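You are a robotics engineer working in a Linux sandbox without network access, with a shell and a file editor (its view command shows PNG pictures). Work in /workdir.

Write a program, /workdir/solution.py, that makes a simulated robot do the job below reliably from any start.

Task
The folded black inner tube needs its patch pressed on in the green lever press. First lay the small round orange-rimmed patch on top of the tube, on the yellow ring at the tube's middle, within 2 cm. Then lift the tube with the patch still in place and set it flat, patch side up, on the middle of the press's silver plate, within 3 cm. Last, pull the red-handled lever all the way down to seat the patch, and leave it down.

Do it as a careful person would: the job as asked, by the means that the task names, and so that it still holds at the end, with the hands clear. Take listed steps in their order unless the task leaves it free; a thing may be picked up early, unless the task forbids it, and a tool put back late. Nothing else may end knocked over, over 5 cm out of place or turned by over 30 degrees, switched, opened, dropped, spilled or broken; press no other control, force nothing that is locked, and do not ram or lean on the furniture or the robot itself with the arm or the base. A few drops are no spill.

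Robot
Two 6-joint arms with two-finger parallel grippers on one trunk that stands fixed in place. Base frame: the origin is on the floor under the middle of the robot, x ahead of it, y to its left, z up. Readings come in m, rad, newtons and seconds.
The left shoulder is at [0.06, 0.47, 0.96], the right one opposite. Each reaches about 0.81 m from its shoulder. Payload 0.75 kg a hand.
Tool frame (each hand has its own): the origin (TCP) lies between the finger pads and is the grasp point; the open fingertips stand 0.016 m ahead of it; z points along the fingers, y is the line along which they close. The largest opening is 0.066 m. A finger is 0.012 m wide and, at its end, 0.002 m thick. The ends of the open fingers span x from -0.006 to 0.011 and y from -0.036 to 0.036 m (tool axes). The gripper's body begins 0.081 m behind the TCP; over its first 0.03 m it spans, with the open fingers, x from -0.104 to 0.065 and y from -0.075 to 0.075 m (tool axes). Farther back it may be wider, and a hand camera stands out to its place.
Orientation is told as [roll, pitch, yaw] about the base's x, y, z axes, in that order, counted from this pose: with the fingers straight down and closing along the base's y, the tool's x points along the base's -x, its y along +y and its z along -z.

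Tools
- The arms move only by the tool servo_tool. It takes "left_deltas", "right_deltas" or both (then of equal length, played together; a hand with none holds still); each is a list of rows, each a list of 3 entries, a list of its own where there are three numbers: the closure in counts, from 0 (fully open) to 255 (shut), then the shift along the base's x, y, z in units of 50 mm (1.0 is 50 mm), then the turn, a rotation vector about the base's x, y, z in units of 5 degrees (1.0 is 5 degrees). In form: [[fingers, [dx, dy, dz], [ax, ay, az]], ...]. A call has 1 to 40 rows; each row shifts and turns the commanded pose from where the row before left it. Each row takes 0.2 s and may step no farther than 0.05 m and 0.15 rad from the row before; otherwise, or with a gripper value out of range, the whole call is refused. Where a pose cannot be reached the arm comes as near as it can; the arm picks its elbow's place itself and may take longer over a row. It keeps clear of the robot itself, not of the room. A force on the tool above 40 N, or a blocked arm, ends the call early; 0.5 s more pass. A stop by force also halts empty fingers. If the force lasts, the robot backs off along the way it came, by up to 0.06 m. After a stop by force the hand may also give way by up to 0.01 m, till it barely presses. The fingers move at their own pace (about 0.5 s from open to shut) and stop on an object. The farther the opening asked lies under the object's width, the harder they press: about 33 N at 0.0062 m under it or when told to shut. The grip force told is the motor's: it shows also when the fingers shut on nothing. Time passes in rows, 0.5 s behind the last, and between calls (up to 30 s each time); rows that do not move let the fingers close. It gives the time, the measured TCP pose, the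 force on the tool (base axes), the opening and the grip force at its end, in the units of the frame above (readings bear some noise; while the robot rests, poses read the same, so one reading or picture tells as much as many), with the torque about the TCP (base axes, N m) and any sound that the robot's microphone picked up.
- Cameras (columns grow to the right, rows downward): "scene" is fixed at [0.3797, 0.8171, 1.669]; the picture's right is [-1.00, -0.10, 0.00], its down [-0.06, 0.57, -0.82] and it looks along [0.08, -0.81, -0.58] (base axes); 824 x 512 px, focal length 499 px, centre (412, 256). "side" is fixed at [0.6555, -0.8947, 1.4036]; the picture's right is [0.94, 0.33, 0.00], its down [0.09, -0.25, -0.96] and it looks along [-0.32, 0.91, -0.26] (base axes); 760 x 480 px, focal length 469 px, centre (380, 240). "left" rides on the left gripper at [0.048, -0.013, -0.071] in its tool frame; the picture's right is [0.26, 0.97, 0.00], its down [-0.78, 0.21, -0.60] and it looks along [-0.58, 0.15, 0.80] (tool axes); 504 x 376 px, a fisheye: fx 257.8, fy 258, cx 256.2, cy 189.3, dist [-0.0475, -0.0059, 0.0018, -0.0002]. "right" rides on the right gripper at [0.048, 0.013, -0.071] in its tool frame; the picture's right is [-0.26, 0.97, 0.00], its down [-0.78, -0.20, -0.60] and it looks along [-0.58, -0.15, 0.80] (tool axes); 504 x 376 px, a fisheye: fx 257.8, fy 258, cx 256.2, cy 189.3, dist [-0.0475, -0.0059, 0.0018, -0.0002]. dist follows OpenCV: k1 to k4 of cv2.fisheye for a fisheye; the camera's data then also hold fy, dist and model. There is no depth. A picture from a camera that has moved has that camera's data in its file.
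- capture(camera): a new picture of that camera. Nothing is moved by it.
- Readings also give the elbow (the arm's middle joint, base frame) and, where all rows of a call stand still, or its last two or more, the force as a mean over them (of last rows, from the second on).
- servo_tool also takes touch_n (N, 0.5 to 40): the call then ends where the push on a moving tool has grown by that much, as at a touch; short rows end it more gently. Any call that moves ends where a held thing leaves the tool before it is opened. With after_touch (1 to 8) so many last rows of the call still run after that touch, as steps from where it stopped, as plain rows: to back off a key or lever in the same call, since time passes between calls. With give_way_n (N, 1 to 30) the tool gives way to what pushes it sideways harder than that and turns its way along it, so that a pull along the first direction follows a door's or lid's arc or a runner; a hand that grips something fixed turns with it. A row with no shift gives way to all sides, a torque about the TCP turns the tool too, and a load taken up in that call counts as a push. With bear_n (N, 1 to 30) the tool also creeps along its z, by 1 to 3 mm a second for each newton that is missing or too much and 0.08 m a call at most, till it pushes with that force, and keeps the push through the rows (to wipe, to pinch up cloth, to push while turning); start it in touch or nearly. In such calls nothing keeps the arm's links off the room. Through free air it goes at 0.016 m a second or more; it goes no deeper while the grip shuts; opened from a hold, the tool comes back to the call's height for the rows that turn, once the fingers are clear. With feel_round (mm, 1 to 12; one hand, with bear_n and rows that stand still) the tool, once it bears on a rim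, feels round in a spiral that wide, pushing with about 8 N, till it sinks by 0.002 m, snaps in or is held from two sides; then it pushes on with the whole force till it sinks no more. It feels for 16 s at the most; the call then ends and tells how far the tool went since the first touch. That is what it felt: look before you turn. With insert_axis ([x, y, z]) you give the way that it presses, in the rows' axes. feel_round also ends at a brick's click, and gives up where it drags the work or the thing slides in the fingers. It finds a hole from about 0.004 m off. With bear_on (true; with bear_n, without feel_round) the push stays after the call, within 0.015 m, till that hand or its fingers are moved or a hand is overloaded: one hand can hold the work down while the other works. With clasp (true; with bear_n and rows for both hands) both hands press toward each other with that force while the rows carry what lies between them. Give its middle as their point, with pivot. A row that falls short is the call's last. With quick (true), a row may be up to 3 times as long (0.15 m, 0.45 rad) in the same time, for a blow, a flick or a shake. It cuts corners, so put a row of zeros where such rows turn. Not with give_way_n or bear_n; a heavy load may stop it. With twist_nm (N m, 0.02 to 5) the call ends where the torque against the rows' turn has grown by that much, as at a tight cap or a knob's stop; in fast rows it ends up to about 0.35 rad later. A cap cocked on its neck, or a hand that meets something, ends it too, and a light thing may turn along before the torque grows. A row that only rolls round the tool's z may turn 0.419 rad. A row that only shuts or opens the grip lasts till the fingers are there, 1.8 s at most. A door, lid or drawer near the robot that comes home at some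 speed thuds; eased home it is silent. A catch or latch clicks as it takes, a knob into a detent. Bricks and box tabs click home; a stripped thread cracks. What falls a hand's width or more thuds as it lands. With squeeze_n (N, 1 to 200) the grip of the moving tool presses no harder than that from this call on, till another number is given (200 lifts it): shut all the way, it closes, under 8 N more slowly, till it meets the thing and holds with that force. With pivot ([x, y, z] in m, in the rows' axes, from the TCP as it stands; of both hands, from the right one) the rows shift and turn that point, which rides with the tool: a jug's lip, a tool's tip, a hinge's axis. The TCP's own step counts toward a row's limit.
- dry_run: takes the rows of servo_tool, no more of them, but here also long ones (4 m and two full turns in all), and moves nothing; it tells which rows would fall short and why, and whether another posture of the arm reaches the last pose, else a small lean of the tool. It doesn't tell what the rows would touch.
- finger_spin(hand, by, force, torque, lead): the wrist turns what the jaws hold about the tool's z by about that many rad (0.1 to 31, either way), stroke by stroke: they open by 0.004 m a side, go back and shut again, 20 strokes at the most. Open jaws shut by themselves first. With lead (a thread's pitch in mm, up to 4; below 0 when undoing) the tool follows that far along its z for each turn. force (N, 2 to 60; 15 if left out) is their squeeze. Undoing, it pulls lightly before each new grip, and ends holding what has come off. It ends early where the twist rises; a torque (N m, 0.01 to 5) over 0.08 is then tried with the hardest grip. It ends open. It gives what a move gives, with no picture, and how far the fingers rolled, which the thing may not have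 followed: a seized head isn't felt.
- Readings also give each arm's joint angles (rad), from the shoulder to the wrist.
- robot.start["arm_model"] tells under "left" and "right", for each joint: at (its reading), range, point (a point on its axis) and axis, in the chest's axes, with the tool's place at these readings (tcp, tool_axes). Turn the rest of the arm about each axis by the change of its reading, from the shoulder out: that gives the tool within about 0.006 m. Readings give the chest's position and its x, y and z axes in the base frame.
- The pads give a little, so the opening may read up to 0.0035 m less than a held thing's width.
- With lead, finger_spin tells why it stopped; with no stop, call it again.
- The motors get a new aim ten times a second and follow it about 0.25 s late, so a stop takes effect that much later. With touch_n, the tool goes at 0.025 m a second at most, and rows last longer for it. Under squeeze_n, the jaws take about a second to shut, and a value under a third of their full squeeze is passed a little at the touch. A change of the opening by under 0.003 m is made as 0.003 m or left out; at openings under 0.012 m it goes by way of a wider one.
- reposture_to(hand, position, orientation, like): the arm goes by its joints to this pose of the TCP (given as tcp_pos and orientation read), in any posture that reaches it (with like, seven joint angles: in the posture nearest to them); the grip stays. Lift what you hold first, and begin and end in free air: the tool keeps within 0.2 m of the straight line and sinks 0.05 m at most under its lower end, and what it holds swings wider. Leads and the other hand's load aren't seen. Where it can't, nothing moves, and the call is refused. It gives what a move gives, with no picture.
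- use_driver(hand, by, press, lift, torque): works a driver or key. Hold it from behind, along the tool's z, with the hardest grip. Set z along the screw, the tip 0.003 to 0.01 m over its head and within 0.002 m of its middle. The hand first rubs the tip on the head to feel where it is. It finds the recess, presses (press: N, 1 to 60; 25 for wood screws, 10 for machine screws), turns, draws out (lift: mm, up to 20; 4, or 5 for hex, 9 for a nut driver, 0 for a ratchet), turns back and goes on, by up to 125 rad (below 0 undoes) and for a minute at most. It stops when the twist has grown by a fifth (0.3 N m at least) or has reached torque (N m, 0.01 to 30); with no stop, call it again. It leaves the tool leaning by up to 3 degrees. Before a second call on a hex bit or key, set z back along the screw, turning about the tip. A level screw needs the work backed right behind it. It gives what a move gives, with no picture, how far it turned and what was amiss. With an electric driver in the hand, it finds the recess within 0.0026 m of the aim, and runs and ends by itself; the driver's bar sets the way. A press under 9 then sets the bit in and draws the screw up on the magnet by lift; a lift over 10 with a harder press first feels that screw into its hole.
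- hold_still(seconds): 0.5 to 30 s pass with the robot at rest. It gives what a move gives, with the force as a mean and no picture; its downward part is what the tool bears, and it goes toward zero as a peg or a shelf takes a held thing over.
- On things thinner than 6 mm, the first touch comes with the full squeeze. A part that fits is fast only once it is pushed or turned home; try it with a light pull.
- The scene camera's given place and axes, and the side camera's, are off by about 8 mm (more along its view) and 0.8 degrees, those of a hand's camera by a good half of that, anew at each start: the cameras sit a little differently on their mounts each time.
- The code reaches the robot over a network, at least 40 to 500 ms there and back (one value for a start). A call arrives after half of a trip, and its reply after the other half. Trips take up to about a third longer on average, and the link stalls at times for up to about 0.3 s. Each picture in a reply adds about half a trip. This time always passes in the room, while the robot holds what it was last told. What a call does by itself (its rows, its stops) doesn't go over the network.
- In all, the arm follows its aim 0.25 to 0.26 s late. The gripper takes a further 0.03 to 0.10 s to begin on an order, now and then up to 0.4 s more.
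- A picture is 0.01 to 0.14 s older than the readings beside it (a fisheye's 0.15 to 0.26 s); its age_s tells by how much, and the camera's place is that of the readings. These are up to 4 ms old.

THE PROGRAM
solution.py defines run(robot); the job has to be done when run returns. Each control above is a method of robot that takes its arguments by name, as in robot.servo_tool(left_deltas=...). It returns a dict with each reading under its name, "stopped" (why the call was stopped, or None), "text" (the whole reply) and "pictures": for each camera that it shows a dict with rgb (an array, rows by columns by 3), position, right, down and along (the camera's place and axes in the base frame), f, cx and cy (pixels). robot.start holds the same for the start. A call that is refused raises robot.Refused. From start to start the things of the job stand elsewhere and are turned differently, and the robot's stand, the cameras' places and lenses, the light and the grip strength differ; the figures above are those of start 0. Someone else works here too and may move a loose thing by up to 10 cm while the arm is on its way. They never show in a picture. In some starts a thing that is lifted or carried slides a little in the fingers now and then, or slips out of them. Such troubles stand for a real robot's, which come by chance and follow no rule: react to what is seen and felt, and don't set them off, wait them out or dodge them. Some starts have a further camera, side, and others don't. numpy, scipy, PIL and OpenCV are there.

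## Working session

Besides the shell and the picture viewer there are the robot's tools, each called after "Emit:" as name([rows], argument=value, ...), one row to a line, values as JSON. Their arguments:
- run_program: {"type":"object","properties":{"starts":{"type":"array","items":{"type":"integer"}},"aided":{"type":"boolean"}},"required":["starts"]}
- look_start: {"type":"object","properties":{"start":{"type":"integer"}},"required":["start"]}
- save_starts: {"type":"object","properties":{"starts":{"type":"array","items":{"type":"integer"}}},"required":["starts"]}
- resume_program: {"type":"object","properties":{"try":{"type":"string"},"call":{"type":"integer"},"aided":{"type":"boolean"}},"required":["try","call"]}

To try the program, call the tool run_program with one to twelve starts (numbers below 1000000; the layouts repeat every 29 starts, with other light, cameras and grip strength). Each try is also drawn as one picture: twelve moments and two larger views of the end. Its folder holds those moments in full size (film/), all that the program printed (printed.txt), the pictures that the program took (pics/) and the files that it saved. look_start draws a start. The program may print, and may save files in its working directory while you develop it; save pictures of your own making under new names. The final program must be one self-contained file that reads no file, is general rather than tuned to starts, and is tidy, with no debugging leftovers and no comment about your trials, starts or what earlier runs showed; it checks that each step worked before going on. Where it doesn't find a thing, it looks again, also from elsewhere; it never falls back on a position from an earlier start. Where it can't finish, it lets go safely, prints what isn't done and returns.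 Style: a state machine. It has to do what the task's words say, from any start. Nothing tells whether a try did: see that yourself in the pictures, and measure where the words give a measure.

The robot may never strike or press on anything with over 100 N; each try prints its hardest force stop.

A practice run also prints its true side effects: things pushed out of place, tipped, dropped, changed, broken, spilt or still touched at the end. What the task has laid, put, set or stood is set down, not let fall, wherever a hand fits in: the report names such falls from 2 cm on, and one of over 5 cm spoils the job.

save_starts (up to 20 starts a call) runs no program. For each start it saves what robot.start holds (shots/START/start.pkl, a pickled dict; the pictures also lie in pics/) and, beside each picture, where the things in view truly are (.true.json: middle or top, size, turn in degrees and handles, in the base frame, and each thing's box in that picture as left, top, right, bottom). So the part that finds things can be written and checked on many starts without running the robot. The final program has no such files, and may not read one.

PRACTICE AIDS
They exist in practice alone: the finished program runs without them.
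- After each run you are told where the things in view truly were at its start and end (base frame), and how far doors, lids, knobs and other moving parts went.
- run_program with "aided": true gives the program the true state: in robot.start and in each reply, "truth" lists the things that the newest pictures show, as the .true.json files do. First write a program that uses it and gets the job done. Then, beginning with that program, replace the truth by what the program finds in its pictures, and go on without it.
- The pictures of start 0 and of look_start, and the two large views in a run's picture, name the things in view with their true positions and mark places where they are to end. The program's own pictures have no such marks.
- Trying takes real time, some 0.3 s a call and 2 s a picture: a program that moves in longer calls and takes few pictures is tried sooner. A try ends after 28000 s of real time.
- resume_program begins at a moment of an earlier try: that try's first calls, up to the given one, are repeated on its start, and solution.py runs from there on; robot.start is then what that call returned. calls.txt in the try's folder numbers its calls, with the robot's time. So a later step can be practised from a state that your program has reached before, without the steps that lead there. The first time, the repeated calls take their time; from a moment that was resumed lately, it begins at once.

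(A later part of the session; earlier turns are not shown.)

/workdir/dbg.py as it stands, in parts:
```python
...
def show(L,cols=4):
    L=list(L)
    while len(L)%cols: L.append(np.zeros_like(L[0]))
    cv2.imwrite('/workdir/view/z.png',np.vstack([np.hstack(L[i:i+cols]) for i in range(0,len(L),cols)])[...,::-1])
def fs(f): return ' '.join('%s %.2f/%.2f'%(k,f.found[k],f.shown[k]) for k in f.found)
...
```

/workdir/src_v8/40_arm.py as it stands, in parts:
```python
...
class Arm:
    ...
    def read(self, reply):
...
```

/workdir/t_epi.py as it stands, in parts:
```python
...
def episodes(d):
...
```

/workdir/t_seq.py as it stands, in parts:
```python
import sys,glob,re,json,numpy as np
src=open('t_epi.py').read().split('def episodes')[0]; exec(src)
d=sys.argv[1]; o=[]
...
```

```bash
cd /workdir && python3 - <<'E'
import glob,re,json,cv2,numpy as np,sys
sys.argv=['x']; exec(open('t_epi.py').read())
rows=[]
for d,k in (('046_start781060',0),('046_start817140',0),('046_start763020',0),('046_start826160',1),('045_start700054',1),('046_start844200',1),('047_start889312',1)):
    e=episodes('runs/'+d)[k]; side=e[0][1]
    allp=sorted((int(re.search(r'(\d+)_',f.split('/')[-1])[1]),f) for f in glob.glob('runs/%s/pics/*_%s.png'%(d,side)))
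    i=[n for n,f in allp].index(e[-1][0]); sel=allp[i-2:i+2]
    print(d,[(n,round(p[2],3)) for n,s,p in e],[n for n,f in sel])
    C=open('runs/%s/calls.txt'%d).read().splitlines(); 
    ims=[]
    for n,f in sel:
        im=cv2.resize(cv2.imread(f)[::-1,::-1],(302,226)); cv2.putText(im,'%s %d'%(d[-6:],n),(3,14),0,.5,(0,255,255),2); ims.append(im)
    rows.append(np.hstack(ims))
cv2.imwrite('view/z.png',np.vstack(rows))
E
sed -n 1,30p runs/046_start781060/calls.txt | tr '\n' ';'; echo; sed -n 1,30p runs/046_start817140/calls.txt | tr '\n' ';'; ls runs/046_start781060/pics | grep png | head -20 | tr '\n' ' '
```

```text
046_start781060 [(10, np.float64(0.924)), (12, np.float64(0.906)), (14, np.float64(0.892)), (17, np.float64(0.882))] [12, 14, 17, 25]
046_start817140 [(10, np.float64(0.919)), (12, np.float64(0.9)), (14, np.float64(0.892)), (17, np.float64(0.876))] [12, 14, 17, 25]
046_start763020 [(10, np.float64(0.922)), (12, np.float64(0.902)), (15, np.float64(0.887)), (17, np.float64(0.88)), (21, np.float64(0.902)), (23, np.float64(0.902))] [17, 21, 23, 31]
046_start826160 [(47, np.float64(0.936)), (50, np.float64(0.907)), (52, np.float64(0.897)), (54, np.float64(0.89)), (57, np.float64(0.891))] [52, 54, 57, 65]
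045_start700054 [(49, np.float64(0.931)), (51, np.float64(0.912)), (53, np.float64(0.9)), (56, np.float64(0.893)), (58, np.float64(0.893)), (61, np.float64(0.931))] [56, 58, 61, 69]
046_start844200 [(47, np.float64(0.918)), (49, np.float64(0.902)), (51, np.float64(0.888)), (54, np.float64(0.882)), (56, np.float64(0.882)), (60, np.float64(0.916))] [54, 56, 60, 70]
047_start889312 [(44, np.float64(0.932)), (47, np.float64(0.911)), (49, np.float64(0.898)), (51, np.float64(0.891)), (54, np.float64(0.891)), (57, np.float64(0.93))] [51, 54, 57, 64]
1 0.3 s capture;2 7.7 s servo_tool;3 7.9 s capture;4 11.7 s servo_tool;5 11.9 s capture;6 15.4 s servo_tool;7 16.6 s servo_tool;8 16.9 s capture;9 18.4 s servo_tool;10 18.6 s capture;11 20.1 s servo_tool;12 20.3 s capture;13 21.9 s servo_tool;14 22.1 s capture;15 28.0 s servo_tool;16 29.9 s servo_tool;17 32.0 s servo_tool;18 33.1 s servo_tool;19 35.3 s servo_tool;20 35.5 s capture;21 38.9 s servo_tool;22 40.0 s servo_tool;23 40.4 s capture;24 42.0 s servo_tool;25 42.2 s capture;26 43.7 s servo_tool;27 43.9 s capture;28 45.4 s servo_tool;29 45.6 s capture;30 48.5 s servo_tool;
1 0.2 s capture;2 7.0 s servo_tool;3 7.1 s capture;4 11.5 s servo_tool;5 11.6 s capture;6 14.5 s servo_tool;7 15.5 s servo_tool;8 15.6 s capture;9 17.2 s servo_tool;10 17.3 s capture;11 18.6 s servo_tool;12 18.7 s capture;13 20.3 s servo_tool;14 20.4 s capture;15 26.1 s servo_tool;16 27.1 s servo_tool;17 29.1 s servo_tool;18 30.1 s servo_tool;19 32.2 s servo_tool;20 32.3 s capture;21 35.2 s servo_tool;22 36.2 s servo_tool;23 36.3 s capture;24 37.7 s servo_tool;25 37.8 s capture;26 39.2 s servo_tool;27 39.3 s capture;28 40.6 s servo_tool;29 40.7 s capture;30 46.7 s servo_tool;000_left.png 000_right.png 000_scene.png 000_side.png 001_scene.png 004_right.png 006_right.png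 010_right.png 012_right.png 014_right.png 017_right.png 025_right.png 029_right.png 031_right.png 033_right.png 036_right.png 040_right.png 042_right.png 045_right.png 047_right.png 
```

View /workdir/view/z.png

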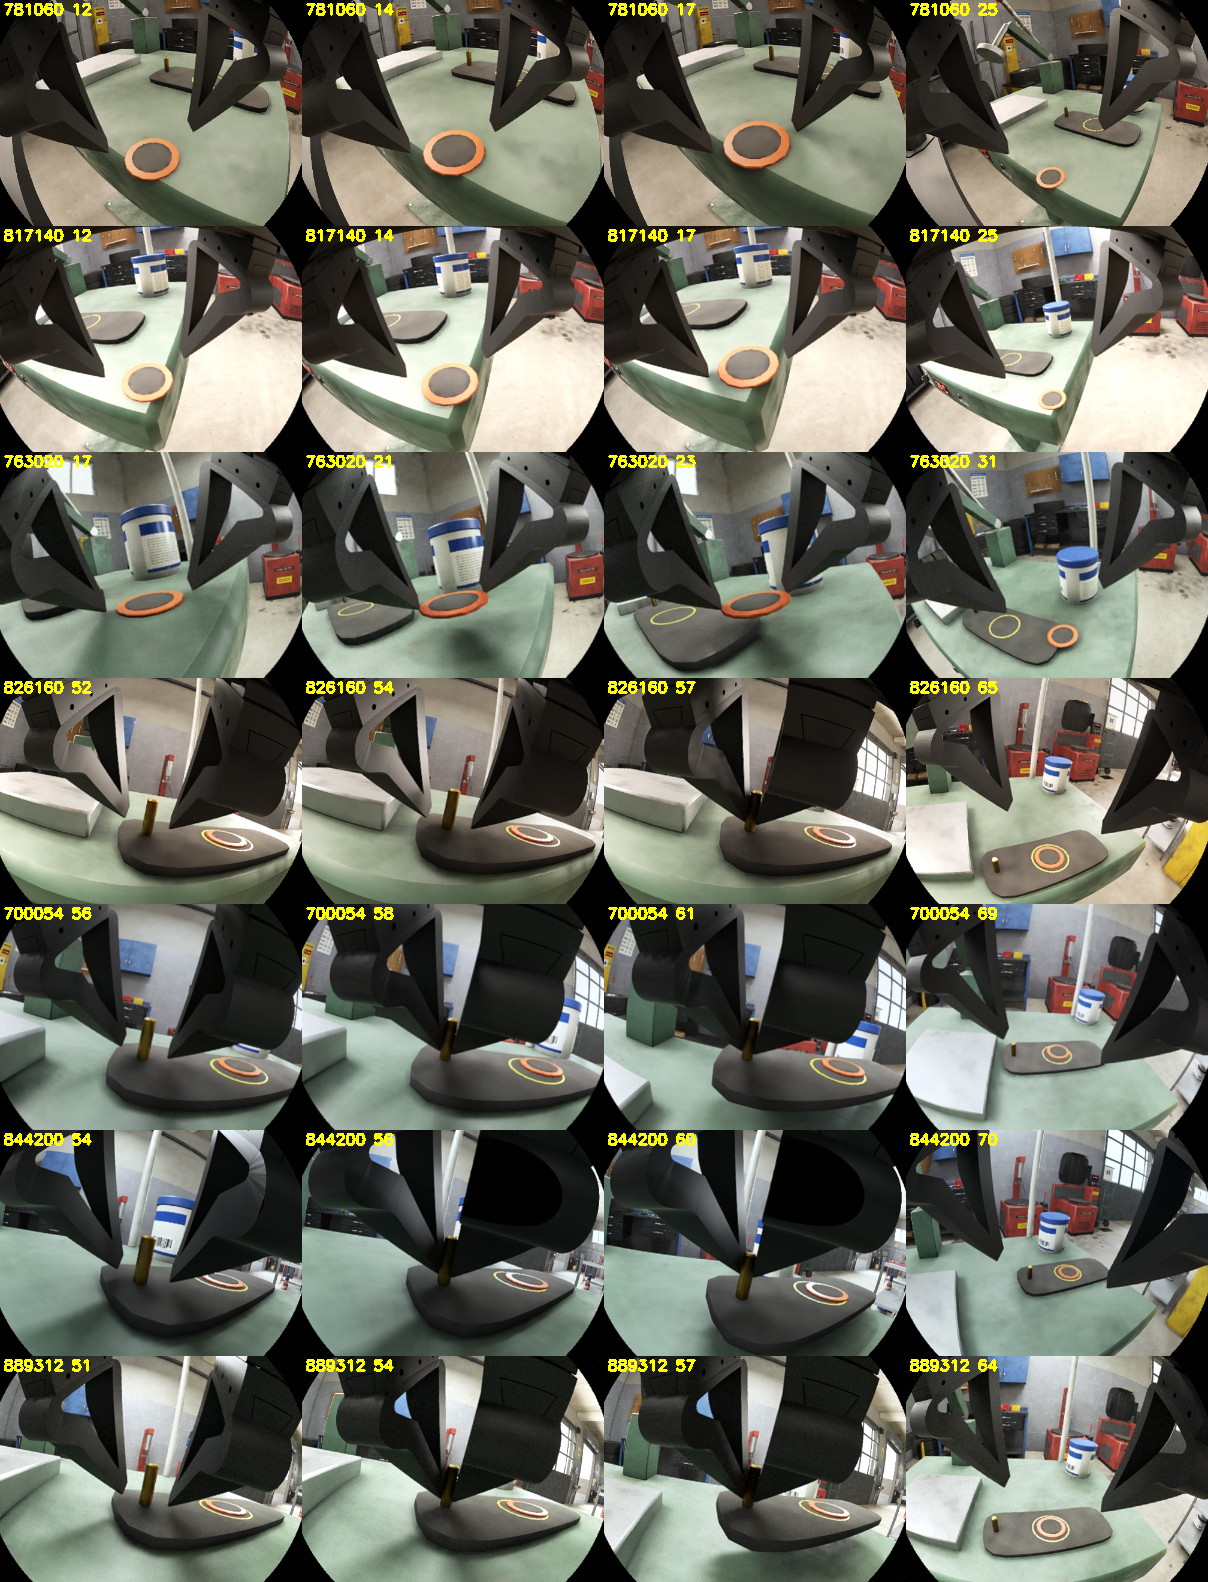

